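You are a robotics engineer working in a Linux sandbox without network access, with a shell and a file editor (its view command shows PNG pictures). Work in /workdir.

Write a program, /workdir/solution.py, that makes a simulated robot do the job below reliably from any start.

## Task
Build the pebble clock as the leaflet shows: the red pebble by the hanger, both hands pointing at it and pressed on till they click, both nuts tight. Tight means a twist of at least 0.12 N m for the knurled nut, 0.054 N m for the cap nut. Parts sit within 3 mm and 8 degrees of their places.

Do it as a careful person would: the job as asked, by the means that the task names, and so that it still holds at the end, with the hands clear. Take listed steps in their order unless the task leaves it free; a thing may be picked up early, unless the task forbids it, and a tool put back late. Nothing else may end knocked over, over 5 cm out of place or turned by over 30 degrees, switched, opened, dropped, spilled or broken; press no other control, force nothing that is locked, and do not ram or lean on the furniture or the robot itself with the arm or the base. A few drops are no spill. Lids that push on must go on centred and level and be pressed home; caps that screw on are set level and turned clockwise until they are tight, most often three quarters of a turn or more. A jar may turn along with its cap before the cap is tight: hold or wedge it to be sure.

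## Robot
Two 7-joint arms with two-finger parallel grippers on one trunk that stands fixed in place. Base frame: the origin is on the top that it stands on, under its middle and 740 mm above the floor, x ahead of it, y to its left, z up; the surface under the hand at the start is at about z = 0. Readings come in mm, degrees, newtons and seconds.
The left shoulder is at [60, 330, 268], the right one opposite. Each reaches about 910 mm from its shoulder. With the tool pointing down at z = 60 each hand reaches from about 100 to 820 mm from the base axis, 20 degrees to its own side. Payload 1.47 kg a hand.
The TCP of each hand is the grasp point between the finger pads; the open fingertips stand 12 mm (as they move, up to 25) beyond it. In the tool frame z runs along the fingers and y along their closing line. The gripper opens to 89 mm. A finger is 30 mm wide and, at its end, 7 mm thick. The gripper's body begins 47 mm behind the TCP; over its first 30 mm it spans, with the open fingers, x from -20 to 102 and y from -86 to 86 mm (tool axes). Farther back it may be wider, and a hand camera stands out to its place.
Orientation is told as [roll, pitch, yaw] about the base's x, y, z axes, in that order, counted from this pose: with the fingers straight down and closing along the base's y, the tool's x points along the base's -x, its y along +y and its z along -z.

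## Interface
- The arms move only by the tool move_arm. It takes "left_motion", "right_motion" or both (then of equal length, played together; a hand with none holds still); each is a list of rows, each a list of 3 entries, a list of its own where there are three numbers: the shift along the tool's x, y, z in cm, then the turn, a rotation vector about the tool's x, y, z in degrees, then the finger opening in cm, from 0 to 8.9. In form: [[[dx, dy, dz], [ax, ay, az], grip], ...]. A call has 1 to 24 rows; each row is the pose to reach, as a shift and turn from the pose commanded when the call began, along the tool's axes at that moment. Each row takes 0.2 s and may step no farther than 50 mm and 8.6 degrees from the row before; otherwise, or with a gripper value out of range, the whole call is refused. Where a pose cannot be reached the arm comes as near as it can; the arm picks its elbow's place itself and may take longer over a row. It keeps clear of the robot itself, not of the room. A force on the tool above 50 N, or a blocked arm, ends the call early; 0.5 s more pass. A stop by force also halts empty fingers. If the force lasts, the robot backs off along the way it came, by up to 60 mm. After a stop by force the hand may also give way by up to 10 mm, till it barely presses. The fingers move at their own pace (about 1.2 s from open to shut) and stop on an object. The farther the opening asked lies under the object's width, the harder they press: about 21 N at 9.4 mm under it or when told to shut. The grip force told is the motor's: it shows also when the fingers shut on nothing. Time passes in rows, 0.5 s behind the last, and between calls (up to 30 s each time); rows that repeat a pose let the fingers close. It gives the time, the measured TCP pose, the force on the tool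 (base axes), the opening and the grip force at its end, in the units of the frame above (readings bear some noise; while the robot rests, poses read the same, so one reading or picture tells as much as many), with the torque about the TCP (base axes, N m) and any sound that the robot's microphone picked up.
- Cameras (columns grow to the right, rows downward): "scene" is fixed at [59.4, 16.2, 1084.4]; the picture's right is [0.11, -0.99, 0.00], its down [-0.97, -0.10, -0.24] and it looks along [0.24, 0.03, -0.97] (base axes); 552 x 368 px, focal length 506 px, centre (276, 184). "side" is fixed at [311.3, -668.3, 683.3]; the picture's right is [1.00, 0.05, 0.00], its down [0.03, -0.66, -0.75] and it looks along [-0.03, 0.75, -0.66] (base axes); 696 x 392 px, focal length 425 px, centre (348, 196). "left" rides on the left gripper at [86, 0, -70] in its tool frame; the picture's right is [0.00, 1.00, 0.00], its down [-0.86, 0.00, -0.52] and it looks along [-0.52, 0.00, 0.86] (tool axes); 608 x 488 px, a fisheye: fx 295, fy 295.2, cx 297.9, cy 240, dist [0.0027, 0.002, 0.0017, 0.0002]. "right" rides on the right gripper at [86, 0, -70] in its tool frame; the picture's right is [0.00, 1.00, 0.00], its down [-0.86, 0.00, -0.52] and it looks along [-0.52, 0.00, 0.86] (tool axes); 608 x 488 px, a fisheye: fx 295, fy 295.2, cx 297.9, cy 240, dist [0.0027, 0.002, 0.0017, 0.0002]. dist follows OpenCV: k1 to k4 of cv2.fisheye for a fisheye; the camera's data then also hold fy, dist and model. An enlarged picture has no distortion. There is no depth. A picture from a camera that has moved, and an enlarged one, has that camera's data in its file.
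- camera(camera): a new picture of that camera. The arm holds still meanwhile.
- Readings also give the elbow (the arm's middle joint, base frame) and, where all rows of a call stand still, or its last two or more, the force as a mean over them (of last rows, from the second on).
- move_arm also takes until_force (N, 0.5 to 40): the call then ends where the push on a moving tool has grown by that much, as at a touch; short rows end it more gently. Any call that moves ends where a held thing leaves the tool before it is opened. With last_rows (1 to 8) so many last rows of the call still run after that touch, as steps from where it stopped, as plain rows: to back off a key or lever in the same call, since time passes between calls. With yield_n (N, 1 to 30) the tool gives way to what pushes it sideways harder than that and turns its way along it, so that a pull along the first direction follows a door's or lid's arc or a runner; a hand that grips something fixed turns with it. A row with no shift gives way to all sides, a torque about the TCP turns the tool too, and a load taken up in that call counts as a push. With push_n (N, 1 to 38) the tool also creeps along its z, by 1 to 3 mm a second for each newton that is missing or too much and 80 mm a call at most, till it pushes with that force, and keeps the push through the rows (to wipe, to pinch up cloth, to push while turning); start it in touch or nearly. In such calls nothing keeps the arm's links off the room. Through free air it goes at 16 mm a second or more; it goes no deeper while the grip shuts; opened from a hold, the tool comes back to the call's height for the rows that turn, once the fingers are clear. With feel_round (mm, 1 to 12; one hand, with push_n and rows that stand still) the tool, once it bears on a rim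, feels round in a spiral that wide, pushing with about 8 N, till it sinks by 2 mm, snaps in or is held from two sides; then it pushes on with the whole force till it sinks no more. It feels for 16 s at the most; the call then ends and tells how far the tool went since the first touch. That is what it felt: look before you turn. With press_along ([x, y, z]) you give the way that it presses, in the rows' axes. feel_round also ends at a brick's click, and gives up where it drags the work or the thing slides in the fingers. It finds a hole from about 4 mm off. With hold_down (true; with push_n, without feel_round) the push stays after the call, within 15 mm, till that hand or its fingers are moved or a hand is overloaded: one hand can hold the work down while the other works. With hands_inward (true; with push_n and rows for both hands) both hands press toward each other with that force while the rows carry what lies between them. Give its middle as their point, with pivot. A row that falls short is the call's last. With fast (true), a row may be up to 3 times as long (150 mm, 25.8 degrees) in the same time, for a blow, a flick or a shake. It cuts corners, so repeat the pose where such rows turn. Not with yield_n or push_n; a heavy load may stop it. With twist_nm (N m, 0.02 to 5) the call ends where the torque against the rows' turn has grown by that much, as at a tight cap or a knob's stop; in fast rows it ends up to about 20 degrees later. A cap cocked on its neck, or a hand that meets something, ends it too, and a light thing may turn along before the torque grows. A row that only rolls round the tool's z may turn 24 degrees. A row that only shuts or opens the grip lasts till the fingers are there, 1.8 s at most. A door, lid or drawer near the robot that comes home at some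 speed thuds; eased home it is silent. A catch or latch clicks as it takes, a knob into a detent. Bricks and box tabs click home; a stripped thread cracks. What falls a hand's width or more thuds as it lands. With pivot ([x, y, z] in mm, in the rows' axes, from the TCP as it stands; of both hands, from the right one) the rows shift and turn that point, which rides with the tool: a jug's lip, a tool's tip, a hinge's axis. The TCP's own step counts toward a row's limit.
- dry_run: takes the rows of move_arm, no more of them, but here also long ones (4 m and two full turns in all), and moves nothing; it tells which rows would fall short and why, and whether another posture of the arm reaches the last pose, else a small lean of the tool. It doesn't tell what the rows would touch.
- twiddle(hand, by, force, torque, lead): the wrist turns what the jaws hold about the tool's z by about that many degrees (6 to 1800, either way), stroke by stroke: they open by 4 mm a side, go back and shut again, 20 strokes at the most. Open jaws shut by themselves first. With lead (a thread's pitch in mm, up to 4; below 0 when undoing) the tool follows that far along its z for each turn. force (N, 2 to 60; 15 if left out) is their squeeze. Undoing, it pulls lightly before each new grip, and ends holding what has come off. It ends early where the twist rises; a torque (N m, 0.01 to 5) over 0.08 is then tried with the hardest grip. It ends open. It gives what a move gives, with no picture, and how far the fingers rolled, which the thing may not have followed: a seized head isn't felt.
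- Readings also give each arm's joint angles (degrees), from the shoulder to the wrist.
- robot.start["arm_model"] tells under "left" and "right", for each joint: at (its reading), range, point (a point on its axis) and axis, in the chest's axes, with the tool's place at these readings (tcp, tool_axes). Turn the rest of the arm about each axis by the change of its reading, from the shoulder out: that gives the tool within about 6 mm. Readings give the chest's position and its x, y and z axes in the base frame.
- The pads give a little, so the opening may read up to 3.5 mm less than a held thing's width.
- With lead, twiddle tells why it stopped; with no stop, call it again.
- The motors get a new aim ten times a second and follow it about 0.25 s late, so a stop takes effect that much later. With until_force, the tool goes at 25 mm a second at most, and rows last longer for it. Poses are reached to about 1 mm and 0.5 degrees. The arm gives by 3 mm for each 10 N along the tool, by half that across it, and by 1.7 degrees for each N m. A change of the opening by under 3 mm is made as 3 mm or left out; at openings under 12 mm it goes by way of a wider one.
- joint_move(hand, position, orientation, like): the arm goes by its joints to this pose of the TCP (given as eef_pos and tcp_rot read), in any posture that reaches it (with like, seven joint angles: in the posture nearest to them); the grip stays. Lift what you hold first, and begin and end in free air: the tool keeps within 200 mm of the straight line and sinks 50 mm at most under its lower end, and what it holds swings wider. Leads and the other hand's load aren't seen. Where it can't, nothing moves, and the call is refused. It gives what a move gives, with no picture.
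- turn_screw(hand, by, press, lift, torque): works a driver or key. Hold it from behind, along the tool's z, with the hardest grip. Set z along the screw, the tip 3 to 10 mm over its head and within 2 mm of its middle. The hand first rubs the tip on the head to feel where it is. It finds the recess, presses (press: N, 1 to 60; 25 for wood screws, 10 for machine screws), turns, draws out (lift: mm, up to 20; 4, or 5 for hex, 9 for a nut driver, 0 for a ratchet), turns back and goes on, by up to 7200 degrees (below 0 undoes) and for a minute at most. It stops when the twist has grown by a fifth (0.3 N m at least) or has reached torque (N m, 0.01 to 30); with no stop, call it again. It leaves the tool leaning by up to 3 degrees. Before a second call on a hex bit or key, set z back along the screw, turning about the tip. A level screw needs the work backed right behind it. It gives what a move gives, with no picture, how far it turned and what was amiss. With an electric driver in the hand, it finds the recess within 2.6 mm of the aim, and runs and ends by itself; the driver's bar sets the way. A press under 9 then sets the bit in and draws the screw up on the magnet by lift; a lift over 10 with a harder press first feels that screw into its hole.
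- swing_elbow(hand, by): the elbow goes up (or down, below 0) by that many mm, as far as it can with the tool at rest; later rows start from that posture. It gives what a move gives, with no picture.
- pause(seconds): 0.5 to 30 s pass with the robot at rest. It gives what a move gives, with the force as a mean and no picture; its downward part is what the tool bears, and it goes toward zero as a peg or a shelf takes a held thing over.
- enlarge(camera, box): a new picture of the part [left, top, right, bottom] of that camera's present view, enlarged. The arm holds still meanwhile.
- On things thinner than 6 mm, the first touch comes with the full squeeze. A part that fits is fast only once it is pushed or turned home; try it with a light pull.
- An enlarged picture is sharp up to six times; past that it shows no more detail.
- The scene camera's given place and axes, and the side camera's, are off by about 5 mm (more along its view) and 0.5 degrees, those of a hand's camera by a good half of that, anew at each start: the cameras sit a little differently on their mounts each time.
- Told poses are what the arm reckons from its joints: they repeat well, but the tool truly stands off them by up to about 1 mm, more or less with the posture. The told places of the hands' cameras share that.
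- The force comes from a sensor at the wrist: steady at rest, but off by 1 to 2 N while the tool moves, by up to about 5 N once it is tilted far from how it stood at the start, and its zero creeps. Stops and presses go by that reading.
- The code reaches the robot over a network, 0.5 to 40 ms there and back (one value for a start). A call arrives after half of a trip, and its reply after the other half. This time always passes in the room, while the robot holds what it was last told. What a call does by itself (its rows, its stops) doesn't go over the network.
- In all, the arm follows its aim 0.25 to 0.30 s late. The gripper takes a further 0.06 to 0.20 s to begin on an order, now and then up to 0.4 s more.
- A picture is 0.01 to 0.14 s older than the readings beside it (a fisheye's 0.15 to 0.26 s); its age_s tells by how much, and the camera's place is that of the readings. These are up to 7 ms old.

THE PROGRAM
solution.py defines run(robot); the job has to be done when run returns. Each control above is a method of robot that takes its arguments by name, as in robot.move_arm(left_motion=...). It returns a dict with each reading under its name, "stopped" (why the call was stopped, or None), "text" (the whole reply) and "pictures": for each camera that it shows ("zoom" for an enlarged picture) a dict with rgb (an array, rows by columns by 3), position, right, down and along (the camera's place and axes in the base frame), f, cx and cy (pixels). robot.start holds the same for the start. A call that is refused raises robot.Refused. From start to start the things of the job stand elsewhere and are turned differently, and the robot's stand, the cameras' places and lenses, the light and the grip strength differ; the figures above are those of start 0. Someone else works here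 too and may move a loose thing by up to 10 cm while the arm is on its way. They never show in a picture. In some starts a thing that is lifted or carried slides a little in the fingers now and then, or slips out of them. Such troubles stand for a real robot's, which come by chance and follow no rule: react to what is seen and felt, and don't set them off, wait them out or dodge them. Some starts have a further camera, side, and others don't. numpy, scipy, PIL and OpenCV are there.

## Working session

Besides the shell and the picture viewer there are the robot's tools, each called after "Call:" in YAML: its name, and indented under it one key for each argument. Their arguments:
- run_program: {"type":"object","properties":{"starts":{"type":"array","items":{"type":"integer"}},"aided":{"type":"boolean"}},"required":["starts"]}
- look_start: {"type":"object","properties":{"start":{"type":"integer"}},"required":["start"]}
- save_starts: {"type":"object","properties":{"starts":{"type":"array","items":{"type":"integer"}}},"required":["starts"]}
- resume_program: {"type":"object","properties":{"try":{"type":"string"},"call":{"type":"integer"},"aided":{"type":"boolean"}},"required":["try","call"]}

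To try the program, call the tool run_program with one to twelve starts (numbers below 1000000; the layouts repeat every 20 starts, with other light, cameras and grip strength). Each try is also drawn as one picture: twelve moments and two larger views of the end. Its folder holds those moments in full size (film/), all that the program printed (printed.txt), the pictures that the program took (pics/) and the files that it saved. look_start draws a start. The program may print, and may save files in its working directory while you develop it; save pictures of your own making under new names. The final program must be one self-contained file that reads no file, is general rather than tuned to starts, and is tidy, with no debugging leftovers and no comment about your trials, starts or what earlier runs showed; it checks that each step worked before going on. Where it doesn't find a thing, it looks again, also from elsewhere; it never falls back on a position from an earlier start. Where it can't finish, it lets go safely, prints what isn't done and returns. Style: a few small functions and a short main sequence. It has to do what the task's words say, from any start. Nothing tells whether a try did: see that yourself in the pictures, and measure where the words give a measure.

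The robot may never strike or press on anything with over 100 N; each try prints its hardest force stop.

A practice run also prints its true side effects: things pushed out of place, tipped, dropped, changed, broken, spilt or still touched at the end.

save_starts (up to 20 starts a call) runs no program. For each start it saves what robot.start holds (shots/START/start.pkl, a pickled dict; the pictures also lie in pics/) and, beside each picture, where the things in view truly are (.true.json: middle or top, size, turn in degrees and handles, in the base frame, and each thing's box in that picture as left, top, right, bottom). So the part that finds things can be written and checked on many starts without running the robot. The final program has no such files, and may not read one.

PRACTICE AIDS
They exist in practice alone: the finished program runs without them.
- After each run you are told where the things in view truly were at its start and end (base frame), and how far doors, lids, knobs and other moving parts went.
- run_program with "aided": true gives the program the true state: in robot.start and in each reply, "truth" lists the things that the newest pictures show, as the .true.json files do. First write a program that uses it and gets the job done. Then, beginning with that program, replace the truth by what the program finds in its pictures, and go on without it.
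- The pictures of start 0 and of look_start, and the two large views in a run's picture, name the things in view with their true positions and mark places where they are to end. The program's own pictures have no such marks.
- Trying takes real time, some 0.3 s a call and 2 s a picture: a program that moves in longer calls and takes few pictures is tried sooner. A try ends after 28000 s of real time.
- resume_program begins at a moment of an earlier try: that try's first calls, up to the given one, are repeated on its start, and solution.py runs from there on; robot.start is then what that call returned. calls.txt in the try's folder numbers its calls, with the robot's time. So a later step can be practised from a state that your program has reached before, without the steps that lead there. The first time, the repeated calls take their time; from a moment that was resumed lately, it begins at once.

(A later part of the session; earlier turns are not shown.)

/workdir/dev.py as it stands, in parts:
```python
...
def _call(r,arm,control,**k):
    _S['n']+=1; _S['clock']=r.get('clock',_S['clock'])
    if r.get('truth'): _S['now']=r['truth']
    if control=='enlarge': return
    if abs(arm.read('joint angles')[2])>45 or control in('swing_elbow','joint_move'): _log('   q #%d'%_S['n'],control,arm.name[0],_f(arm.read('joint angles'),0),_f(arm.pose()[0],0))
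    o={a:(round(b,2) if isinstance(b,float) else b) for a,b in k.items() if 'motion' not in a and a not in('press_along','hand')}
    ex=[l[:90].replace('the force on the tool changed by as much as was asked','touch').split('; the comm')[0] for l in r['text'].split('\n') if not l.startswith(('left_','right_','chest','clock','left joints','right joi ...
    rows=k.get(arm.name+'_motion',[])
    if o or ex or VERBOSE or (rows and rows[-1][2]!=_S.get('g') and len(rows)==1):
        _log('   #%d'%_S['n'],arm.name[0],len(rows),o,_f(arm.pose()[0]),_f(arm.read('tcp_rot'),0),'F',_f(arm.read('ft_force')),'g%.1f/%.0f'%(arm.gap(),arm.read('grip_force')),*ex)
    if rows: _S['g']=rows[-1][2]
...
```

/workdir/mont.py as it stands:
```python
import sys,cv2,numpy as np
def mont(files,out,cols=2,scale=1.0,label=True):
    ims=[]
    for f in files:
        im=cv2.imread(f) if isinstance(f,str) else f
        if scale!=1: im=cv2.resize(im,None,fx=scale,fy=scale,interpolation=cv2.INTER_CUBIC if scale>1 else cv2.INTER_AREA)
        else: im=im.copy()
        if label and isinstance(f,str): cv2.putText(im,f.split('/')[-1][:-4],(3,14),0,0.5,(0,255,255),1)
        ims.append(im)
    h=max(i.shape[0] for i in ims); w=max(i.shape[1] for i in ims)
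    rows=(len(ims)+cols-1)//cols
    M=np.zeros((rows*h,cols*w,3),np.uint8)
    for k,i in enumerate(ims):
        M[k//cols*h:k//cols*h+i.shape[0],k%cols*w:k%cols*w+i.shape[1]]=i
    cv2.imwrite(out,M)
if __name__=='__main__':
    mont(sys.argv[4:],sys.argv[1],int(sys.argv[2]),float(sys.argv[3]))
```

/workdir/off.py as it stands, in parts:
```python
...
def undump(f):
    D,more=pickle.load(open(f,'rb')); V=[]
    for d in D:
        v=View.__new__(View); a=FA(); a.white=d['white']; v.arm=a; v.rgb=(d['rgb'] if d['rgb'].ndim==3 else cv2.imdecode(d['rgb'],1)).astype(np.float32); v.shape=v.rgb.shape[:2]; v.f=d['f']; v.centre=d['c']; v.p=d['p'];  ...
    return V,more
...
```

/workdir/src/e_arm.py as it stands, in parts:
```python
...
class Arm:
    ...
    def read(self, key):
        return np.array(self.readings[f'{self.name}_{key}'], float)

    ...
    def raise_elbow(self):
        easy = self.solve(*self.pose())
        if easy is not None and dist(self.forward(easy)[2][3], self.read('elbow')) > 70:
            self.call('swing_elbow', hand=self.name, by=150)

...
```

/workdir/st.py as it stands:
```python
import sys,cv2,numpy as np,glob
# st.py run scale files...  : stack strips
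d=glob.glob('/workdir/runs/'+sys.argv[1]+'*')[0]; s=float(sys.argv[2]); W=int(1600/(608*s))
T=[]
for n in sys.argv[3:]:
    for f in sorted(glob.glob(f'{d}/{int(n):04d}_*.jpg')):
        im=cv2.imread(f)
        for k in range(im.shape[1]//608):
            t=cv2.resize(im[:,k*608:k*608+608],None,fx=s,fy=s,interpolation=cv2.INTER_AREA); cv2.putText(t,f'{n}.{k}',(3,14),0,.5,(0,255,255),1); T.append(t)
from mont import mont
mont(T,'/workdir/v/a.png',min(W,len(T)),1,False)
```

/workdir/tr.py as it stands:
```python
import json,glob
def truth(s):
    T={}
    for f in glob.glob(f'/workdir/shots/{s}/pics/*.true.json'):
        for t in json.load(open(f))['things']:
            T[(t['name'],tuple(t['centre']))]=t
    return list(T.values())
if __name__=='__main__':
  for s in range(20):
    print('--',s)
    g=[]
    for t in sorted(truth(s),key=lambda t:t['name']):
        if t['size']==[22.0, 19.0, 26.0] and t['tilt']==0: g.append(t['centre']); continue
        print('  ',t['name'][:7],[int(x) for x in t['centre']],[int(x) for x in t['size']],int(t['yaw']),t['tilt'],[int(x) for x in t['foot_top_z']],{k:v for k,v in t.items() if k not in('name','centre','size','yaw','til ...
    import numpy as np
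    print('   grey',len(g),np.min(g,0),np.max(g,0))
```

```bash
cd /workdir; for s in 12 0 2 7; do echo == $s; cut -c1-210 runs/023_start$s/log.txt | grep -v "Not done"; done
```

```text
== 12
   8    15    q #7 move_arm l [40.0, -5.0, -56.0, 102.0, 6.0, 92.0, -137.0] [463.0, 432.0, 330.0]
  13    20    q #11 swing_elbow l [-34.0, -41.0, -9.0, 134.0, 6.0, 96.0, -129.0] [250.0, 464.0, 329.0]
  13    20    #11 l 0 {'by': 150} [250.1, 464.3, 329.1] [0.0, 15.0, 90.0] F [0.0, 0.0, 0.0] g88.9/0 left hand out of reach, approached as far as the arm can: row 1
  19    35    q #17 swing_elbow r [88.0, -62.0, 3.0, 146.0, -11.0, 92.0, 74.0] [108.0, -142.0, 330.0]
  19    35    #17 r 0 {'by': 150} [107.5, -141.7, 329.6] [0.0, 14.0, -165.0] F [0.1, -0.1, 0.2] g88.9/0
  28    46    q #24 swing_elbow r [24.0, -39.0, -13.0, 131.0, -16.0, 100.0, 149.0] [297.0, -354.0, 331.0]
  28    46    #24 r 0 {'by': 150} [296.7, -354.2, 330.9] [0.0, 15.0, 45.0] F [0.1, 0.1, 0.0] g88.9/0 right hand out of reach, approached as far as the arm can: row 1
  32    56    q #26 move_arm r [175.0, -32.0, -104.0, 101.0, -32.0, 73.0, -104.0] [348.0, 114.0, 225.0]
  32    57    q #27 move_arm r [176.0, -31.0, -105.0, 102.0, -32.0, 72.0, -104.0] [347.0, 116.0, 224.0]
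  34    58    q #29 swing_elbow r [176.0, -31.0, -105.0, 102.0, -32.0, 72.0, -104.0] [347.0, 116.0, 224.0]
  34    58    #29 r 0 {'by': 150} [347.3, 115.7, 224.2] [0.0, -0.0, 3.0] F [0.0, 0.0, 0.3] g88.9/0 right hand out of reach, approached as far as the arm can: row 1
  34    60    q #30 move_arm r [130.0, -39.0, -80.0, 136.0, -16.0, 62.0, -99.0] [264.0, -22.0, 159.0]
  36    62    q #32 swing_elbow r [112.0, -13.0, -66.0, 136.0, 12.0, 61.0, -122.0] [265.0, -22.0, 159.0]
  36    62    #32 r 0 {'by': 150} [264.7, -22.2, 158.8] [0.0, 25.0, -17.0] F [0.1, -0.2, 0.1] g88.9/0 right hand out of reach, approached as far as the arm can: row 1
  51    82 cal right [0.2, -1.81, 3.22, -0.14, 0.05, -0.15] 1.25
  51    82  dial [293.2, 40.5, 0.0] 0.8 ('true', [292.5, 39.7], 1.0)
  53    87    q #47 move_arm r [36.0, -70.0, -51.0, 125.0, -50.0, 107.0, -7.0] [249.0, -620.0, 301.0]
  53    88    q #48 swing_elbow l [-75.0, -27.0, 15.0, 130.0, 7.0, 76.0, 26.0] [250.0, 620.0, 300.0]
  53    88    #48 l 0 {'by': 150} [249.9, 620.4, 300.3] [0.0, 0.0, -90.0] F [-0.1, 0.1, 0.1] g88.9/0 left hand out of reach, approached as far as the arm can: row 1
  55    94    q #49 move_arm l [-42.0, -30.0, 83.0, 117.0, 32.0, 70.0, 102.0] [344.0, -36.0, 224.0]
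  56    96    q #50 move_arm l [-42.0, -30.0, 83.0, 117.0, 32.0, 70.0, 102.0] [344.0, -38.0, 224.0]
  57    97    q #52 swing_elbow l [-35.0, -7.0, 84.0, 118.0, 8.0, 63.0, 120.0] [343.0, -38.0, 224.0]
  57    97    #52 l 0 {'by': 150} [343.0, -37.7, 224.1] [-0.0, -0.0, -106.0] F [-0.1, 0.1, 0.1] g88.9/0 left hand out of reach, approached as far as the arm can: row 1
  58   100    q #53 move_arm l [2.0, -40.0, 63.0, 148.0, 12.0, 62.0, 103.0] [242.0, 88.0, 159.0]
  60   101    q #55 swing_elbow l [29.0, -23.0, 38.0, 148.0, -10.0, 62.0, 122.0] [242.0, 88.0, 159.0]
  60   101    #55 l 0 {'by': 150} [242.1, 88.1, 158.6] [0.0, 25.0, -126.0] F [-0.3, -0.2, -0.3] g88.9/0 left hand out of reach, approached as far as the arm can: row 1
  73   121 cal left [-3.85, 2.29, -0.79, -0.26, -0.12, 0.43] -0.29
  73   121  dial [294.0, 40.9, 0.0] 1.0 ('true', [292.5, 39.7], 1.0)
  73   121 strays 61 loose 0 fitted 0
  77   126    q #72 swing_elbow l [51.0, -36.0, -23.0, 163.0, -18.0, 52.0, -117.0] [296.0, 199.0, 132.0]
  77   126    #72 l 0 {'by': 150} [295.9, 199.1, 132.4] [0.0, -0.0, 20.0] F [-0.1, -0.1, 0.1] g88.9/0 left hand out of reach, approached as far as the arm can: row 1
  81   135 locate dark [265.0, 256.0, 29.0] 3 l [('bla', 0.43), ('gre', 0.62), ('hou', 0.32)] -> grey p [264.8, 255.2, 28.8] t5 h29 | true d[0.3, 1.0, -0.0] t0 y43.0 8s
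  90   149 locate dark [320.0, 257.0, 29.0] 3 l [('bla', 0.47), ('gre', 0.77), ('hou', 0.37)] -> grey p [320.8, 255.3, 29.1] t0 h128 | true d[0.8, 1.3, 0.2] t0 y129.0 8s
  90   151    q #84 swing_elbow l [18.0, -46.0, 11.0, 170.0, 9.0, 56.0, 130.0] [263.0, 225.0, 132.0]
  90   151    #84 l 0 {'by': 150} [263.0, 225.0, 132.3] [0.0, 0.0, -70.0] F [-0.2, 0.0, 0.1] g88.9/0 left hand out of reach, approached as far as the arm can: row 1
  97   163 locate dark [320.0, 313.0, 29.0] 3 l [('bla', 0.41), ('gre', 0.6), ('hou', 0.3)] -> grey p [320.7, 311.0, 29.0] t0 h-138 | true d[0.7, 1.0, 0.1] t0 y-136.0 7s
  98   165    q #91 swing_elbow l [24.0, -46.0, -17.0, 175.0, -15.0, 50.0, -128.0] [272.0, 286.0, 100.0]
  98   165    #91 l 0 {'by': 150} [272.3, 285.9, 100.0] [0.0, 0.0, 30.0] F [-0.2, 0.1, 0.1] g88.9/0 left hand out of reach, approached as far as the arm can: row 1
 106   178 locate dark [264.0, 313.0, 29.0] 3 l [('bla', 0.52), ('gre', 0.78), ('hou', 0.42)] -> grey p [264.7, 311.4, 29.0] t0 h-156 | true d[0.7, 1.4, 0.1] t0 y-155.0 9s
 107   180    q #98 swing_elbow l [18.0, -54.0, 4.0, 170.0, 4.0, 64.0, 128.0] [258.0, 252.0, 155.0]
 107   180    #98 l 0 {'by': 150} [257.9, 252.4, 154.7] [-0.0, -0.0, -70.0] F [-0.3, -0.1, 0.1] g88.9/0 left hand out of reach, approached as far as the arm can: row 1
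 109   184    q #101 swing_elbow l [18.0, -22.0, -31.0, 152.0, 7.0, 57.0, 55.0] [352.0, 340.0, 135.0]
 109   184    #101 l 0 {'by': 150} [351.8, 339.7, 135.1] [0.0, -20.0, -110.0] F [0.0, -0.1, 0.4] g88.9/0 left hand out of reach, approached as far as the arm can: row 1
 114   193 locate dark [265.0, 368.0, 29.0] 3 l [('bla', 0.44), ('gre', 0.68), ('hou', 0.32)] -> grey p [264.7, 366.9, 29.1] t0 h84 | true d[0.7, 0.9, 0.2] t0 y85.0 8s
 115   194    q #106 swing_elbow l [-35.0, -60.0, -12.0, 174.0, 2.0, 81.0, 40.0] [176.0, 386.0, 135.0]
 115   194    #106 l 0 {'by': 150} [176.3, 386.5, 134.5] [0.0, -20.0, -100.0] F [0.1, 0.1, 0.3] g88.9/0 left hand out of reach, approached as far as the arm can: row 1
 122   206 locate dark [320.0, 368.0, 29.0] 3 l [('bla', 0.46), ('gre', 0.79), ('hou', 0.33)] -> grey p [320.3, 366.9, 29.1] t5 h-104 | true d[0.4, 1.5, 0.2] t0 y-129.0 8s
 123   207    q #113 swing_elbow l [-8.0, -52.0, -13.0, 172.0, -12.0, 60.0, -119.0] [262.0, 400.0, 133.0]
 123   207    #113 l 0 {'by': 150} [262.0, 399.9, 132.7] [0.0, -0.0, 70.0] F [-0.3, 0.0, 0.0] g88.9/0 left hand out of reach, approached as far as the arm can: row 1
 130   220 locate dark [377.0, 368.0, 29.0] 3 l [('bla', 0.45), ('gre', 0.69), ('hou', 0.28)] -> grey p [376.3, 367.5, 29.7] t0 h177 | true d[0.3, 1.5, 0.9] t0 y177.0 8s
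 137   231 locate dark [377.0, 313.0, 29.0] 3 l [('bla', 0.38), ('gre', 0.69), ('hou', 0.31)] -> grey p [376.9, 311.0, 29.7] t0 h-176 | true d[0.9, 1.0, 0.8] t0 y-177.0 6s
 141   242    q #129 swing_elbow r [-22.0, -30.0, -28.0, 130.0, -14.0, 78.0, -43.0] [249.0, -620.0, 301.0]
 141   242    #129 r 0 {'by': 150} [249.3, -619.8, 300.7] [-0.0, 0.0, 180.0] F [0.1, -0.2, 0.2] g88.9/0
 147   257    q #135 move_arm r [17.0, -53.0, 49.0, 168.0, 44.0, 61.0, 100.0] [175.0, -116.0, 112.0]
 148   258    q #136 move_arm r [16.0, -54.0, 51.0, 168.0, 45.0, 62.0, 107.0] [176.0, -118.0, 112.0]
 149   260    q #138 swing_elbow r [58.0, -38.0, 4.0, 171.0, 3.0, 48.0, 139.0] [176.0, -118.0, 112.0]
 149   260    #138 r 0 {'by': 150} [175.7, -118.2, 112.1] [-0.0, -0.0, 100.0] F [0.1, -0.1, 0.0] g88.9/0 right hand out of reach, approached as far as the arm can: row 1
 156   272 locate dark [241.0, -116.0, 9.0] 5 r [('hou', 0.55), ('bla', 0.15), ('hou', 0.5)] -> None  19s
 157   274    q #144 swing_elbow r [80.0, -32.0, -26.0, 171.0, -21.0, 40.0, -106.0] [187.0, -116.0, 80.0]
 157   274    #144 r 0 {'by': 150} [186.6, -115.8, 80.2] [0.0, -0.0, -0.0] F [0.1, -0.1, 0.1] g88.9/0 right hand out of reach, approached as far as the arm can: row 1
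 159   277    q #147 swing_elbow r [58.0, -22.0, -25.0, 156.0, -13.0, 44.0, -116.0] [323.0, -150.0, 120.0]
 159   277    #147 r 0 {'by': 150} [323.1, -149.6, 120.4] [0.0, 0.0, -20.0] F [0.0, -0.2, 0.0] g88.9/0 right hand out of reach, approached as far as the arm can: row 1
 164   287 locate brass [292.0, -206.0, 17.0] 3 r [('knu', 0.61), ('cap', 0.26)] -> knurle [290.6, -207.5, 18.8] t0 h-127 | true d[0.6, 0.5, 0.8] t0 y90.0 8s
 171   300 locate brass [290.0, -258.0, 17.0] 3 r [('cap', 0.6)] -> cap nu [290.2, -258.9, 19.2] t0 h97 | true none 7s
 171   301    q #158 swing_elbow r [16.0, -39.0, 15.0, 164.0, 11.0, 54.0, 131.0] [284.0, -198.0, 143.0]
 171   301    #158 r 0 {'by': 150} [283.8, -198.0, 143.2] [-0.0, 0.0, 70.0] F [0.2, -0.1, 0.2] g88.9/0 right hand out of reach, approached as far as the arm can: row 1
 177   310 locate dark [350.0, -259.0, 29.0] 3 r [('bla', 0.69), ('hou', 0.26)] -> black  [350.3, -259.2, 29.5] t0 h12 | true d[1.3, 0.8, 0.6] t0 y14.0 6s
 183   321 locate red [350.0, -200.0, 29.0] 3 r [('red', 0.8), ('min', 0.24)] -> red pe [350.6, -199.4, 29.4] t0 h-154 | true d[1.6, 0.6, 0.9] t0 y-152.0 6s
 190   334 locate dark [398.0, -146.0, 17.0] 3 r [('bla', 0.75), ('hou', 0.28)] -> black  [398.6, -146.5, 27.3] t6 h-4 | true d[0.1, 0.5, 0.4] t0 y-104.0 7s
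 203   358 locate dark [455.0, -227.0, 9.0] 5 r [('hou', 0.28), ('bla', 0.38), ('hou', 0.25)] -> None  12s
 214   380    q #199 swing_elbow r [-10.0, -37.0, 17.0, 169.0, 14.0, 47.0, 135.0] [310.0, -309.0, 112.0]
 214   380    #199 r 0 {'by': 150} [309.9, -309.1, 112.0] [-0.0, 0.0, 40.0] F [-0.1, -0.2, 0.3] g88.9/0 right hand out of reach, approached as far as the arm can: row 1
 215   382 locate red [344.0, -365.0, 9.0] 5 r [('min', 0.32), ('min', 0.31), ('min', 0.32)] -> None  12s
 216   383    q #202 swing_elbow r [-32.0, -70.0, -6.0, 176.0, 14.0, 79.0, 73.0] [221.0, -357.0, 157.0]
 216   383    #202 r 0 {'by': 150} [221.1, -357.1, 157.4] [0.0, -20.0, 70.0] F [0.1, 0.0, 0.2] g88.9/0 right hand out of reach, approached as far as the arm can: row 1
 217   388 end
== 0
   8    16    q #6 swing_elbow l [89.0, -63.0, 3.0, 146.0, -12.0, 92.0, 75.0] [107.0, 141.0, 330.0]
   8    16    #6 l 0 {'by': 150} [107.3, 141.1, 330.0] [0.0, 15.0, 165.0] F [0.2, 0.1, 0.0] g88.8/0 left hand out of reach, approached as far as the arm can: row 1
  15    26    q #13 swing_elbow l [30.0, -40.0, -16.0, 131.0, -18.0, 101.0, 152.0] [296.0, 353.0, 330.0]
  15    26    #13 l 0 {'by': 150} [296.1, 352.6, 330.5] [0.0, 15.0, -45.0] F [-0.1, 0.1, -0.1] g88.8/0 left hand out of reach, approached as far as the arm can: row 1
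  16    29    q #14 move_arm l [29.0, -63.0, -52.0, 126.0, -45.0, 100.0, 79.0] [249.0, 620.0, 299.0]
  16    30    q #15 swing_elbow r [-39.0, -27.0, -14.0, 130.0, -7.0, 76.0, -50.0] [250.0, -620.0, 300.0]
  16    30    #15 r 0 {'by': 150} [250.1, -619.5, 300.2] [0.0, -0.0, -180.0] F [-0.1, -0.1, 0.0] g88.8/0 right hand out of reach, approached as far as the arm can: row 1
  21    39    q #19 swing_elbow r [76.0, -64.0, 9.0, 147.0, -5.0, 91.0, 65.0] [107.0, -142.0, 330.0]
  21    39    #19 r 0 {'by': 150} [107.1, -142.1, 329.7] [0.0, 15.0, -165.0] F [-0.4, 0.9, 0.6] g88.8/0
  32    58    q #27 move_arm r [95.0, 24.0, -45.0, 94.0, 18.0, 70.0, -138.0] [357.0, 149.0, 225.0]
  33    60    q #28 move_arm r [96.0, 24.0, -45.0, 94.0, 18.0, 69.0, -138.0] [355.0, 148.0, 224.0]
  35    62    q #30 move_arm r [92.0, 1.0, -46.0, 128.0, 25.0, 65.0, -132.0] [275.0, 9.0, 159.0]
  50    82 cal right [4.35, -0.18, -5.26, 0.13, -0.1, 0.36] 0.95
  50    82  dial [300.7, 73.1, 0.0] 355.3 ('true', [300.6, 72.3], -5.0)
  52    87    q #46 move_arm r [33.0, -68.0, -51.0, 125.0, -49.0, 105.0, -8.0] [246.0, -620.0, 301.0]
  53    89    q #47 swing_elbow l [-27.0, -29.0, -24.0, 130.0, -11.0, 77.0, 44.0] [250.0, 619.0, 298.0]
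  53    89    #47 l 0 {'by': 150} [250.2, 619.4, 298.4] [0.0, -0.0, -90.0] F [0.2, -0.2, -0.2] g88.8/0 left hand out of reach, approached as far as the arm can: row 1
  58    99    q #53 swing_elbow l [52.0, -22.0, 13.0, 151.0, -18.0, 65.0, 131.0] [245.0, 116.0, 159.0]
  58    99    #53 l 0 {'by': 150} [245.0, 116.2, 159.0] [0.0, 25.0, -122.0] F [0.1, 0.0, -0.4] g88.8/0 left hand out of reach, approached as far as the arm can: row 1
  61   103    q #56 swing_elbow l [54.0, -25.0, -23.0, 150.0, 7.0, 66.0, 49.0] [270.0, 147.0, 164.0]
  61   103    #56 l 0 {'by': 150} [270.4, 147.1, 164.1] [-0.0, -20.0, -161.0] F [0.2, 0.2, -0.4] g88.8/0 left hand out of reach, approached as far as the arm can: row 1
  69   117    q #65 move_arm l [87.0, 3.0, -45.0, 129.0, 3.0, 49.0, -112.0] [395.0, 33.0, 144.0]
  72   120 cal left [1.32, 0.44, -3.46, -0.14, -0.2, 0.06] -0.33
  72   120  dial [301.2, 72.7, 0.0] 355.4 ('true', [300.6, 72.3], -5.0)
  73   120 strays 58 loose 0 fitted 0
  77   132    q #71 swing_elbow r [-38.0, -28.0, -16.0, 130.0, -7.0, 76.0, -50.0] [246.0, -620.0, 300.0]
  77   132    #71 r 0 {'by': 150} [246.5, -619.5, 299.9] [-0.0, 0.0, 180.0] F [0.1, 0.0, 0.1] g88.8/0
  79   137    q #72 move_arm r [-4.0, -19.0, 54.0, 157.0, 26.0, 38.0, 28.0] [281.0, -95.0, 80.0]
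  79   138    q #73 move_arm r [-4.0, -19.0, 54.0, 156.0, 25.0, 38.0, 28.0] [282.0, -94.0, 81.0]
  81   139    q #75 swing_elbow r [6.0, -16.0, 43.0, 157.0, 18.0, 36.0, 33.0] [282.0, -94.0, 81.0]
  81   139    #75 r 0 {'by': 150} [281.9, -94.1, 80.6] [0.0, -0.0, -180.0] F [0.1, -0.1, 0.0] g88.8/0 right hand out of reach, approached as far as the arm can: row 1
  91   160    q #83 move_arm r [-2.0, -50.0, 60.0, 168.0, 53.0, 56.0, 100.0] [225.0, -150.0, 80.0]
  92   160 locate dark [226.0, -94.0, 9.0] 5 r [('bla', 0.11), ('gre', 0.1), ('hou', 0.24)] -> None  19s
  93   162    q #85 swing_elbow r [31.0, -32.0, 22.0, 172.0, 18.0, 40.0, 126.0] [225.0, -150.0, 80.0]
  93   162    #85 r 0 {'by': 150} [225.3, -149.6, 79.8] [-0.0, 0.0, 90.0] F [0.2, -0.4, 0.0] g88.8/0 right hand out of reach, approached as far as the arm can: row 1
 100   175 locate brass [300.0, -204.0, 17.0] 3 r [('knu', 0.58), ('cap', 0.26)] -> knurle [300.0, -202.2, 18.6] t0 h-154 | true d[-0.0, 0.8, 0.6] t0 y74.0 8s
 107   188 locate brass [286.0, -252.0, 17.0] 3 r [('cap', 0.57)] -> cap nu [286.2, -252.4, 19.7] t171 h110 | true none 7s
 115   201 locate dark [296.0, -284.0, 17.0] 3 r [('bla', 0.65), ('gre', 0.45), ('hou', 0.33)] -> black  [295.8, -283.0, 19.3] t71 h170 | true d[0.4, 1.2, 0.6] t66 y76.0 8s
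 117   203    q #105 swing_elbow r [24.0, -44.0, -13.0, 171.0, -12.0, 52.0, -128.0] [285.0, -277.0, 120.0]
 117   203    #105 r 0 {'by': 150} [284.8, -277.2, 120.4] [-0.0, -0.0, -30.0] F [-0.3, -0.3, -0.1] g88.8/0 right hand out of reach, approached as far as the arm can: row 1
 128   223    q #115 swing_elbow r [3.0, -68.0, -12.0, 176.0, -12.0, 72.0, -138.0] [233.0, -355.0, 143.0]
 128   223    #115 r 0 {'by': 150} [233.3, -355.3, 142.5] [0.0, 0.0, -40.0] F [0.3, -0.3, -0.1] g88.8/0 right hand out of reach, approached as far as the arm can: row 1
 131   227 locate red [209.0, -300.0, 17.0] 5 r [('min', 0.33), ('red', 0.15), ('min', 0.29)] -> None  16s
 131   228    q #118 swing_elbow r [-15.0, -32.0, 17.0, 163.0, -4.0, 63.0, -38.0] [270.0, -367.0, 122.0]
 131   228    #118 r 0 {'by': 150} [270.5, -367.4, 122.2] [0.0, -20.0, -140.0] F [0.0, -1.2, -1.0] g88.8/0 right hand out of reach, approached as far as the arm can: row 1
 135   234    q #123 swing_elbow r [18.0, -25.0, 25.0, 155.0, -3.0, 63.0, -39.0] [270.0, -193.0, 134.0]
 135   234    #123 r 0 {'by': 150} [270.3, -192.8, 133.7] [0.0, -20.0, -100.0] F [-0.1, -1.4, -1.4] g88.8/0 right hand out of reach, approached as far as the arm can: row 1
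< truncated lines 127-197 >
...0.9, 0.6] t0 y-152.0 8s
 128   217    q #114 swing_elbow r [-6.0, -46.0, 34.0, 173.0, 30.0, 52.0, 120.0] [271.0, -248.0, 100.0]
 128   217    #114 r 0 {'by': 150} [271.1, -248.2, 100.5] [-0.0, 0.0, 60.0] F [-0.4, -0.8, -0.1] g88.7/0 right hand out of reach, approached as far as the arm can: row 1
 129   219    q #115 move_arm r [-12.0, -18.0, 48.0, 145.0, 18.0, 49.0, 123.0] [354.0, -107.0, 143.0]
 130   221    q #117 swing_elbow r [1.0, -15.0, 36.0, 145.0, 12.0, 48.0, 128.0] [354.0, -107.0, 143.0]
 130   221    #117 r 0 {'by': 150} [353.5, -106.8, 143.3] [0.0, -0.0, 80.0] F [-0.6, -0.6, -0.3] g88.7/0 right hand out of reach, approached as far as the arm can: row 1
 135   232 locate dark [318.0, -156.0, 17.0] 3 r [('bla', 0.75), ('gre', 0.4), ('hou', 0.28)] -> black  [319.1, -154.9, 27.2] t0 h-167 | true d[-1.9, -0.9, 0.2] t0 y-167.0 8s
 142   246 locate dark [430.0, -247.0, 9.0] 3 r [('bla', 0.74), ('gre', 0.41), ('hou', 0.28)] -> black  [429.4, -249.8, 19.2] t0 h-27 | true d[-0.6, -1.8, 0.3] t0 y-26.0 7s
 147   253    q #132 swing_elbow r [-1.0, -35.0, -8.0, 166.0, 6.0, 65.0, 30.0] [247.0, -320.0, 114.0]
 147   253    #132 r 0 {'by': 150} [247.0, -320.5, 114.5] [0.0, -20.0, 140.0] F [-0.5, 0.0, -0.5] g88.7/0 right hand out of reach, approached as far as the arm can: row 1
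 149   258    q #135 swing_elbow r [-42.0, -48.0, -18.0, 172.0, -15.0, 76.0, 4.0] [119.0, -450.0, 113.0]
 149   258    #135 r 0 {'by': 150} [119.0, -450.2, 113.3] [-0.0, -20.0, 130.0] F [-0.4, 0.2, 0.0] g88.7/0 right hand out of reach, approached as far as the arm can: row 1
 154   267    q #139 swing_elbow r [28.0, -70.0, -25.0, 171.0, -24.0, 78.0, -105.0] [242.0, -325.0, 165.0]
 154   267    #139 r 0 {'by': 150} [242.1, -324.8, 164.7] [-0.0, 0.0, -50.0] F [-0.4, -0.6, 0.4] g88.7/0 right hand out of reach, approached as far as the arm can: row 1
 160   281    q #144 swing_elbow r [-58.0, -70.0, 4.0, 174.0, 4.0, 76.0, 132.0] [159.0, -468.0, 164.0]
 160   281    #144 r 0 {'by': 150} [158.7, -468.1, 163.9] [0.0, 0.0, -10.0] F [-0.8, -0.5, -0.5] g88.7/0 right hand out of reach, approached as far as the arm can: row 1
 164   289 locate red [186.0, -388.0, 9.0] 5 r [('min', 0.31), ('min', 0.29), ('min', 0.29)] -> None  21s
 166   294    q #148 move_arm r [17.0, -50.0, -50.0, 127.0, -36.0, 90.0, -21.0] [249.0, -620.0, 299.0]
 167   296    q #149 swing_elbow l [-34.0, -28.0, -18.0, 130.0, -9.0, 76.0, 42.0] [252.0, 620.0, 301.0]
 167   296    #149 l 0 {'by': 150} [251.5, 620.2, 301.1] [-0.0, 0.0, -90.0] F [0.0, 0.1, -0.3] g88.7/0 left hand out of reach, approached as far as the arm can: row 1
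 173   306    q #154 swing_elbow l [43.0, -41.0, 12.0, 165.0, 9.0, 75.0, -3.0] [148.0, 193.0, 133.0]
 173   306    #154 l 0 {'by': 150} [148.3, 192.9, 133.3] [0.0, -20.0, 130.0] F [-0.1, 0.5, -0.2] g88.7/0 left hand out of reach, approached as far as the arm can: row 1
 176   311 locate dark [216.0, 254.0, 29.0] 3 l [('gre', 0.84), ('hou', 0.34)] -> grey p [215.3, 254.4, 29.3] t0 h43 | true d[-0.7, -0.6, 0.4] t0 y42.0 12s
 177   313    q #157 swing_elbow l [36.0, -69.0, 10.0, 175.0, 10.0, 74.0, 117.0] [180.0, 204.0, 155.0]
 177   313    #157 l 0 {'by': 150} [179.6, 203.8, 155.1] [-0.0, -0.0, -100.0] F [-0.2, 0.0, -0.2] g88.7/0 left hand out of reach, approached as far as the arm can: row 1
 185   327 locate dark [271.0, 255.0, 29.0] 3 l [('gre', 0.82), ('hou', 0.37)] -> grey p [271.2, 253.6, 29.1] t0 h127 | true d[-0.8, -0.4, 0.2] t0 y128.0 9s
 193   341 locate dark [271.0, 311.0, 29.0] 3 l [('gre', 0.82), ('hou', 0.35)] -> grey p [271.9, 309.7, 29.2] t0 h-137 | true d[-0.1, -0.3, 0.4] t0 y-137.0 8s
 199   350    q #175 swing_elbow l [19.0, -71.0, 10.0, 176.0, 10.0, 75.0, 129.0] [209.0, 250.0, 154.0]
 199   350    #175 l 0 {'by': 150} [209.0, 249.8, 153.7] [0.0, 0.0, -70.0] F [-0.1, 0.5, -0.4] g88.7/0 left hand out of reach, approached as far as the arm can: row 1
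 202   356 locate dark [215.0, 311.0, 29.0] 3 l [('gre', 0.82), ('hou', 0.37)] -> grey p [215.8, 310.2, 29.1] t0 h-157 | true d[-0.2, -0.8, 0.2] t0 y-156.0 8s
 203   358    q #179 swing_elbow l [56.0, -56.0, -12.0, 172.0, -9.0, 84.0, 4.0] [148.0, 251.0, 134.0]
 203   358    #179 l 0 {'by': 150} [147.7, 250.7, 134.0] [0.0, -20.0, 130.0] F [0.0, 0.3, -0.2] g88.7/0 left hand out of reach, approached as far as the arm can: row 1
 205   363    q #182 swing_elbow l [9.0, -32.0, -17.0, 160.0, -11.0, 72.0, 1.0] [253.0, 366.0, 134.0]
 205   363    #182 l 0 {'by': 150} [253.2, 366.1, 134.0] [0.0, -20.0, 180.0] F [-0.1, 0.2, -0.4] g88.7/0 left hand out of reach, approached as far as the arm can: row 1
 213   379 locate dark [217.0, 367.0, 29.0] 3 l [('gre', 0.72), ('hou', 0.31)] -> grey p [216.7, 366.3, 29.2] t0 h82 | true d[-0.3, -0.7, 0.3] t0 y85.0 11s
 214   381    q #189 swing_elbow l [10.0, -53.0, -12.0, 173.0, -11.0, 59.0, -122.0] [272.0, 333.0, 132.0]
 214   381    #189 l 0 {'by': 150} [271.8, 333.1, 132.0] [-0.0, -0.0, 50.0] F [0.1, 0.2, -0.3] g88.7/0 left hand out of reach, approached as far as the arm can: row 1
 222   396 locate dark [271.0, 366.0, 29.0] 3 l [('gre', 0.78), ('hou', 0.38)] -> grey p [272.5, 365.6, 29.4] t0 h-131 | true d[-0.5, -0.4, 0.6] t0 y-130.0 9s
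 222   398    q #197 swing_elbow l [9.0, -55.0, -19.0, 173.0, -17.0, 62.0, -113.0] [265.0, 355.0, 132.0]
 222   398    #197 l 0 {'by': 150} [264.8, 355.1, 132.3] [-0.0, 0.0, 60.0] F [0.1, 0.3, -0.5] g88.7/0 left hand out of reach, approached as far as the arm can: row 1
 229   411 locate dark [328.0, 366.0, 29.0] 3 l [('gre', 0.74), ('hou', 0.35)] -> grey p [328.5, 365.0, 29.3] t0 h175 | true d[-0.5, -1.0, 0.4] t0 y176.0 7s
 235   421 locate dark [328.0, 310.0, 29.0] 3 l [('gre', 0.77), ('hou', 0.36)] -> grey p [327.8, 309.1, 29.3] t0 h-178 | true d[-0.2, -0.9, 0.4] t0 y-178.0 6s
 237   428 end
== 7
   8    16    q #6 swing_elbow l [83.0, -63.0, 6.0, 147.0, -9.0, 91.0, 70.0] [107.0, 142.0, 330.0]
   8    16    #6 l 0 {'by': 150} [107.0, 142.1, 330.4] [0.0, 15.0, 165.0] F [0.1, 0.1, 0.0] g88.8/0 left hand out of reach, approached as far as the arm can: row 1
  15    26    q #13 swing_elbow l [15.0, -38.0, -7.0, 132.0, -13.0, 99.0, 144.0] [296.0, 354.0, 330.0]
  15    26    #13 l 0 {'by': 150} [296.0, 353.6, 330.0] [-0.0, 15.0, -45.0] F [0.0, 0.1, 0.1] g88.8/0 left hand out of reach, approached as far as the arm can: row 1
  16    29    q #14 move_arm l [17.0, -51.0, -50.0, 127.0, -36.0, 90.0, 69.0] [249.0, 620.0, 300.0]
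  16    30    q #15 swing_elbow r [-38.0, -27.0, -15.0, 130.0, -7.0, 76.0, -50.0] [250.0, -620.0, 300.0]
  16    30    #15 r 0 {'by': 150} [249.8, -619.8, 299.7] [0.0, 0.0, 180.0] F [0.0, 0.2, 0.2] g88.8/0 right hand out of reach, approached as far as the arm can: row 1
  21    39    q #19 swing_elbow r [80.0, -64.0, 7.0, 147.0, -7.0, 91.0, 68.0] [108.0, -142.0, 330.0]
  21    39    #19 r 0 {'by': 150} [107.7, -141.6, 329.8] [-0.0, 15.0, -165.0] F [-0.1, 0.3, 0.4] g88.8/0
  33    58    q #27 move_arm r [154.0, -42.0, -82.0, 114.0, -43.0, 77.0, -94.0] [338.0, 51.0, 225.0]
  34    60    q #28 move_arm r [154.0, -42.0, -82.0, 114.0, -43.0, 77.0, -94.0] [339.0, 50.0, 225.0]
  35    61    q #30 swing_elbow r [149.0, -12.0, -91.0, 116.0, -13.0, 64.0, -116.0] [338.0, 50.0, 225.0]
  35    61    #30 r 0 {'by': 150} [338.1, 49.9, 224.6] [-0.0, -0.0, 0.0] F [-0.4, 0.1, 0.3] g88.8/0 right hand out of reach, approached as far as the arm can: row 1
  37    63    q #31 move_arm r [106.0, -38.0, -64.0, 146.0, -11.0, 62.0, -103.0] [246.0, -82.0, 160.0]
  38    65    q #33 swing_elbow r [80.0, -21.0, -40.0, 146.0, 10.0, 62.0, -122.0] [247.0, -82.0, 160.0]
  38    65    #33 r 0 {'by': 150} [246.6, -82.3, 159.5] [-0.0, 25.0, -20.0] F [0.3, -0.1, 0.0] g88.8/0 right hand out of reach, approached as far as the arm can: row 1
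  53    85 cal right [-0.65, 0.21, 1.65, 0.16, -0.25, 0.13] 0.92
  53    85  dial [277.9, -18.7, 0.0] 80.5 ('true', [278.5, -20.3], 80.0)
  55    90    q #48 move_arm r [19.0, -52.0, -51.0, 127.0, -38.0, 92.0, -19.0] [251.0, -621.0, 300.0]
  56    91    q #49 swing_elbow l [-22.0, -30.0, -28.0, 130.0, -14.0, 78.0, 47.0] [250.0, 620.0, 300.0]
  56    91    #49 l 0 {'by': 150} [249.7, 619.9, 299.6] [0.0, 0.0, -90.0] F [0.3, -0.1, 0.0] g88.8/0 left hand out of reach, approached as far as the arm can: row 1
  75   121 cal left [-0.19, 1.88, -2.76, 0.06, -0.12, -0.03] -0.11
  75   121  dial [278.1, -19.4, 0.0] 80.5 ('true', [278.5, -20.3], 80.0)
  75   121 strays 57 loose 0 fitted 0
  84   136 locate dark [213.0, 204.0, 29.0] 3 l [('bla', 0.43), ('gre', 0.82), ('hou', 0.32)] -> grey p [213.8, 204.4, 29.4] t0 h43 | true d[-0.2, 0.4, 0.6] t0 y43.0 9s
  85   137    q #75 swing_elbow l [53.0, -54.0, 3.0, 170.0, 3.0, 64.0, 133.0] [178.0, 156.0, 155.0]
  85   137    #75 l 0 {'by': 150} [178.0, 155.7, 154.8] [-0.0, -0.0, -100.0] F [0.1, 0.0, 0.0] g88.8/0 left hand out of reach, approached as far as the arm can: row 1
  91   149    q #80 move_arm l [66.0, -80.0, -46.0, 173.0, -46.0, 84.0, -79.0] [235.0, 261.0, 132.0]
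  92   149 locate dark [269.0, 205.0, 29.0] 3 l [('bla', 0.49), ('gre', 0.69), ('hou', 0.35)] -> grey p [269.4, 204.6, 29.3] t0 h123 | true d[-0.6, 0.6, 0.4] t0 y129.0 7s
  93   151    q #82 swing_elbow l [30.0, -62.0, -10.0, 176.0, -10.0, 65.0, -111.0] [235.0, 261.0, 132.0]
  93   151    #82 l 0 {'by': 150} [235.3, 260.7, 132.1] [-0.0, -0.0, 40.0] F [-0.1, 0.1, -0.1] g88.8/0 left hand out of reach, approached as far as the arm can: row 1
 101   163 locate dark [268.0, 262.0, 29.0] 3 l [('bla', 0.46), ('gre', 0.82), ('hou', 0.36)] -> grey p [269.9, 260.4, 29.2] t0 h-134 | true d[-0.1, 0.4, 0.4] t0 y-136.0 9s
 102   165    q #89 swing_elbow l [23.0, -46.0, 10.0, 166.0, 8.0, 59.0, 136.0] [261.0, 202.0, 154.0]
 102   165    #89 l 0 {'by': 150} [261.3, 201.8, 153.8] [0.0, 0.0, -70.0] F [0.5, -0.1, 0.0] g88.8/0 left hand out of reach, approached as far as the arm can: row 1
 110   179 locate dark [213.0, 261.0, 29.0] 3 l [('bla', 0.48), ('gre', 0.72), ('hou', 0.36)] -> grey p [213.3, 260.1, 29.1] t0 h-157 | true d[-0.7, 0.1, 0.3] t0 y-155.0 9s
 111   181    q #96 swing_elbow l [35.0, -71.0, 10.0, 175.0, 10.0, 76.0, 116.0] [177.0, 212.0, 154.0]
 111   181    #96 l 0 {'by': 150} [176.6, 211.6, 154.4] [-0.0, 0.0, -100.0] F [0.2, 0.1, -0.1] g88.8/0 left hand out of reach, approached as far as the arm can: row 1
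 114   185    q #99 swing_elbow l [32.0, -34.0, -25.0, 161.0, 2.0, 63.0, 51.0] [274.0, 250.0, 135.0]
 114   185    #99 l 0 {'by': 150} [274.5, 249.5, 135.1] [0.0, -20.0, -140.0] F [0.0, -0.3, -0.7] g88.8/0 left hand out of reach, approached as far as the arm can: row 1
 120   195 locate dark [213.0, 317.0, 29.0] 3 l [('bla', 0.45), ('gre', 0.78), ('hou', 0.38)] -> grey p [213.6, 316.1, 29.1] t0 h84 | true d[-0.4, 0.1, 0.3] t0 y85.0 10s
 123   199    q #107 swing_elbow l [38.0, -24.0, -25.0, 153.0, -15.0, 70.0, -6.0] [300.0, 301.0, 134.0]
 123   199    #107 l 0 {'by': 150} [299.6, 300.7, 133.8] [-0.0, -20.0, 150.0] F [-0.1, 0.1, 0.0] g88.8/0 left hand out of reach, approached as far as the arm can: row 1
 126   204    q #110 swing_elbow l [6.0, -43.0, -16.0, 162.0, 6.0, 72.0, 53.0] [265.0, 312.0, 167.0]
 126   204    #110 l 0 {'by': 150} [265.4, 312.0, 166.6] [0.0, -20.0, -120.0] F [0.4, -0.2, -0.4] g88.8/0 left hand out of reach, approached as far as the arm can: row 1
 129   211 locate dark [268.0, 318.0, 29.0] 3 l [('bla', 0.51), ('gre', 0.69), ('hou', 0.38)] -> grey p [269.5, 316.1, 29.2] t0 h-127 | true d[-0.5, 0.1, 0.4] t0 y-129.0 10s
 130   213    q #114 swing_elbow l [16.0, -55.0, -11.0, 174.0, -11.0, 62.0, -104.0] [262.0, 306.0, 133.0]
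 130   213    #114 l 0 {'by': 150} [261.8, 306.3, 132.6] [0.0, -0.0, 60.0] F [0.4, 0.2, 0.2] g88.8/0 left hand out of reach, approached as far as the arm can: row 1
 137   226 locate dark [324.0, 318.0, 29.0] 3 l [('bla', 0.49), ('gre', 0.78), ('hou', 0.37)] -> grey p [326.0, 316.4, 29.3] t0 h179 | true d[0.0, 0.4, 0.4] t0 y177.0 7s
 144   240 locate dark [326.0, 262.0, 29.0] 3 l [('bla', 0.47), ('gre', 0.79), ('hou', 0.33)] -> grey p [325.7, 260.3, 29.2] t0 h-178 | true d[-0.3, 0.3, 0.3] t0 y-177.0 7s
 148   251    q #131 swing_elbow r [-30.0, -28.0, -22.0, 129.0, -10.0, 77.0, -47.0] [252.0, -621.0, 300.0]
 148   251    #131 r 0 {'by': 150} [251.7, -620.8, 300.4] [-0.0, -0.0, 180.0] F [0.0, 0.2, 0.0] g88.8/0 right hand out of reach, approached as far as the arm can: row 1
 155   263 locate red [287.0, -152.0, 9.0] 3 r [('red', 0.85), ('min', 0.31)] -> red pe [285.1, -151.5, 12.9] t63 h-109 | true d[-0.5, 1.3, -0.1] t64 y21.0 11s
 164   278 locate brass [239.0, -256.0, 17.0] 3 r [('knu', 0.58), ('cap', 0.25)] -> knurle [240.1, -256.7, 18.7] t0 h3 | true d[0.1, 1.3, 0.7] t0 y90.0 8s
 173   294 locate brass [212.0, -301.0, 17.0] 3 r [('cap', 0.66)] -> cap nu [211.7, -300.6, 13.1] t0 h150 | true none 9s
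 181   308 locate dark [299.0, -309.0, 29.0] 3 r [('bla', 0.82), ('hou', 0.29)] -> black  [300.0, -308.5, 29.5] t0 h14 | true d[1.0, 1.5, 0.6] t0 y14.0 8s
 182   309    q #158 swing_elbow r [-13.0, -46.0, 18.0, 170.0, 15.0, 56.0, 110.0] [292.0, -320.0, 132.0]
 182   309    #158 r 0 {'by': 150} [292.2, -320.3, 132.2] [-0.0, -0.0, 60.0] F [0.0, 0.3, 0.1] g88.8/0 right hand out of reach, approached as far as the arm can: row 1
 194   332 locate dark [409.0, -318.0, 9.0] 5 r [('hou', 0.19), ('bla', 0.24), ('hou', 0.18)] -> None  13s
 201   346 locate dark [411.0, -212.0, 9.0] 3 r [('bla', 0.82), ('hou', 0.3)] -> black  [412.3, -209.6, 19.3] t0 h98 | true d[-0.7, 1.4, 0.3] t0 y98.0 7s
 205   351    q #180 swing_elbow r [27.0, -29.0, 23.0, 161.0, -6.0, 58.0, -50.0] [255.0, -189.0, 122.0]
 205   351    #180 r 0 {'by': 150} [255.0, -189.0, 121.6] [0.0, -20.0, -80.0] F [-0.1, 0.0, 0.1] g88.8/0 right hand out of reach, approached as far as the arm can: row 1
 210   360 locate dark [166.0, -207.0, 17.0] 3 r [('bla', 0.17), ('hou', 0.54)] -> hour h [154.5, -213.8, 13.1] t0 h25 | true d[-0.6, 1.8, 0.1] t0 y-65.0 9s
 212   362    q #185 swing_elbow r [96.0, -58.0, 6.0, 168.0, 2.0, 89.0, -12.0] [44.0, -214.0, 165.0]
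 212   362    #185 r 0 {'by': 150} [43.5, -214.1, 165.3] [-0.0, -20.0, -70.0] F [-0.1, 0.1, -0.3] g88.8/0 right hand out of reach, approached as far as the arm can: row 1
 220   377    q #193 swing_elbow r [39.0, -71.0, 22.0, 172.0, 21.0, 78.0, 112.0] [142.0, -173.0, 164.0]
 220   377    #193 r 0 {'by': 150} [142.3, -172.6, 164.0] [0.0, 0.0, 110.0] F [-0.2, 0.3, 0.1] g88.8/0 right hand out of reach, approached as far as the arm can: row 1
 226   390    q #198 swing_elbow r [122.0, -67.0, -4.0, 173.0, -4.0, 74.0, -128.0] [-24.0, -173.0, 164.0]
 226   390    #198 r 0 {'by': 150} [-23.6, -172.6, 164.1] [-0.0, -0.0, 70.0] F [-0.2, 0.0, -0.2] g88.8/0 right hand out of reach, approached as far as the arm can: row 1
 229   398 locate red [60.0, -189.0, 9.0] 5 r [('min', 0.32), ('min', 0.3), ('min', 0.33)] -> None  19s
 231   403 end
```

```bash
cd /workdir && sed -i "s/if abs(arm.read('joint angles')\[2\])>45 or control in('swing_elbow','joint_move'): _log(/if control=='swing_elbow': return\n    if abs(arm.read('joint angles')[2])>80 or control=='joint_move': _log(/" dev.py && sed -i "s/self.read('elbow')) > 70/self.read('elbow')) > 90/" src/e_arm.py && grep -h "None" runs/023*/log.txt | cut -c1-120; ls runs/023_start12/*loc.jpg | tail -8 | xargs -n1 basename | tr '\n' ' '; python3 st.py 023_start12 .52 143 190 201
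```

```text
  92   160 locate dark [226.0, -94.0, 9.0] 5 r [('bla', 0.11), ('gre', 0.1), ('hou', 0.24)] -> None  19s
 131   227 locate red [209.0, -300.0, 17.0] 5 r [('min', 0.33), ('red', 0.15), ('min', 0.29)] -> None  16s
 156   272 locate dark [241.0, -116.0, 9.0] 5 r [('hou', 0.55), ('bla', 0.15), ('hou', 0.5)] -> None  19s
 203   358 locate dark [455.0, -227.0, 9.0] 5 r [('hou', 0.28), ('bla', 0.38), ('hou', 0.25)] -> None  12s
 215   382 locate red [344.0, -365.0, 9.0] 5 r [('min', 0.32), ('min', 0.31), ('min', 0.32)] -> None  12s
  94   160 locate dark [191.0, -127.0, 9.0] 5 r [('bla', 0.08), ('gre', 0.08), ('hou', 0.24)] -> None  19s
 164   289 locate red [186.0, -388.0, 9.0] 5 r [('min', 0.31), ('min', 0.29), ('min', 0.29)] -> None  21s
 194   332 locate dark [409.0, -318.0, 9.0] 5 r [('hou', 0.19), ('bla', 0.24), ('hou', 0.18)] -> None  13s
 229   398 locate red [60.0, -189.0, 9.0] 5 r [('min', 0.32), ('min', 0.3), ('min', 0.33)] -> None  19s
0143_loc.jpg 0151_loc.jpg 0157_loc.jpg 0164_loc.jpg 0170_loc.jpg 0177_loc.jpg 0189_loc.jpg 0201_loc.jpg 
```

View /workdir/v/a.png

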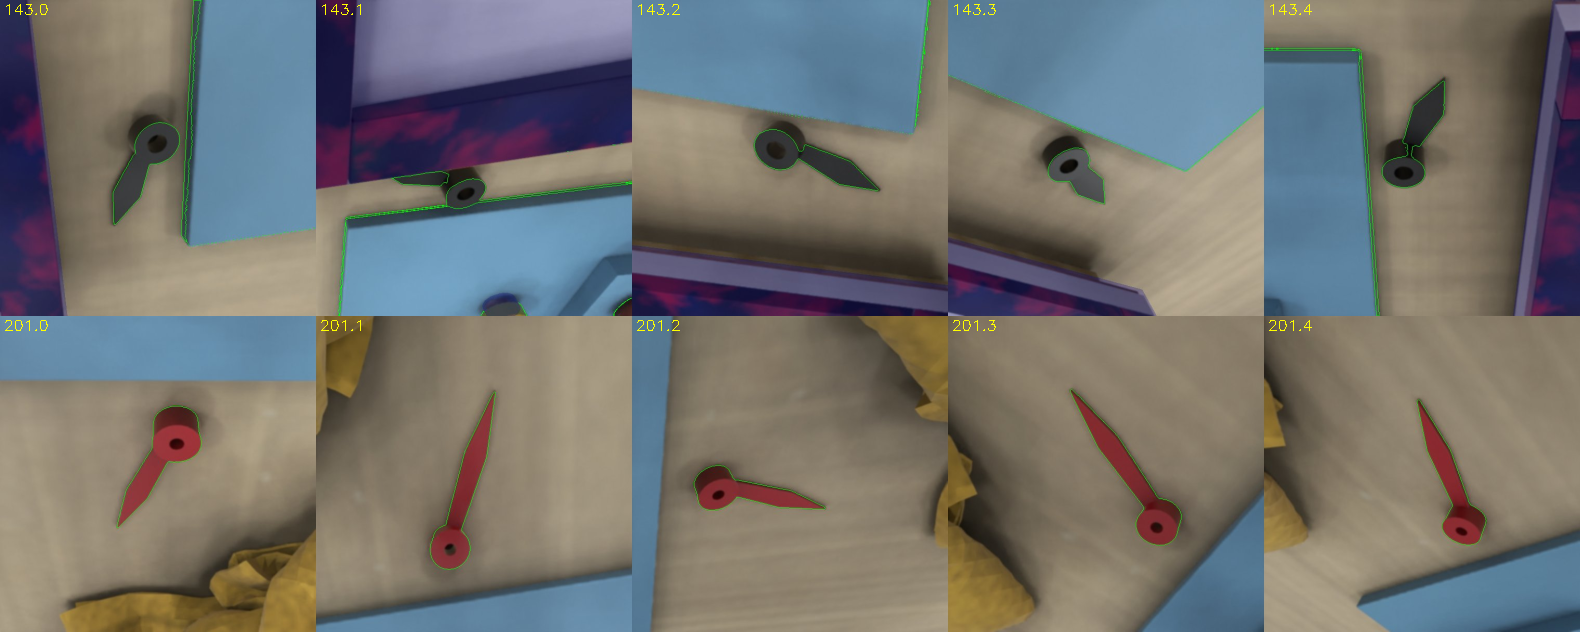

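```bash
cd /workdir && cat > t8.py <<'E'
exec(open('off.py').read())
T=[]
for f,ks in (('023_start12/0143',(0,2)),('023_start12/0189',(0,1)),('023_start0/0084',(0,1)),('023_start2/0085',(0,2)),('023_start7/0170',(0,1))):
    g=sorted(glob.glob(f'runs/{f[:-5]}/*_loc.pk'),key=lambda x:abs(int(x.split('/')[-1][:4])-int(f[-4:])))[0]; print(g)
    V,m=undump(g)
    for k in ks:
        v=V[k]; r,g_,b=np.moveaxis(np.log(v.rgb/v.arm.white+.03),-1,0); warm,light=r-b,(r+g_+b)/3
        s=slice(130,480)
        T.append((v.rgb[s,s,::-1].astype(np.uint8),cv2.applyColorMap(np.uint8(np.clip(-light/2.5,0,1)*10)[s,s]*25,cv2.COLORMAP_TURBO),cv2.applyColorMap(np.uint8(np.clip((warm+.5),0,1)*10)[s,s]*25,cv2.COLORMAP_TURBO)))
im=np.vstack([np.hstack([cv2.resize(t[i],(160,160),interpolation=cv2.INTER_AREA) for t in T]) for i in range(3)])
bar=cv2.resize(cv2.applyColorMap(np.arange(11,dtype=np.uint8)[None]*25,cv2.COLORMAP_TURBO),(1600,20),interpolation=0)
cv2.imwrite('v/a.png',np.vstack([im,bar]))
E
python3 t8.py
```

```text
runs/023_start12/0143_loc.pk
runs/023_start12/0189_loc.pk
runs/023_start0/0084_loc.pk
runs/023_start2/0085_loc.pk
runs/023_start7/0170_loc.pk
```

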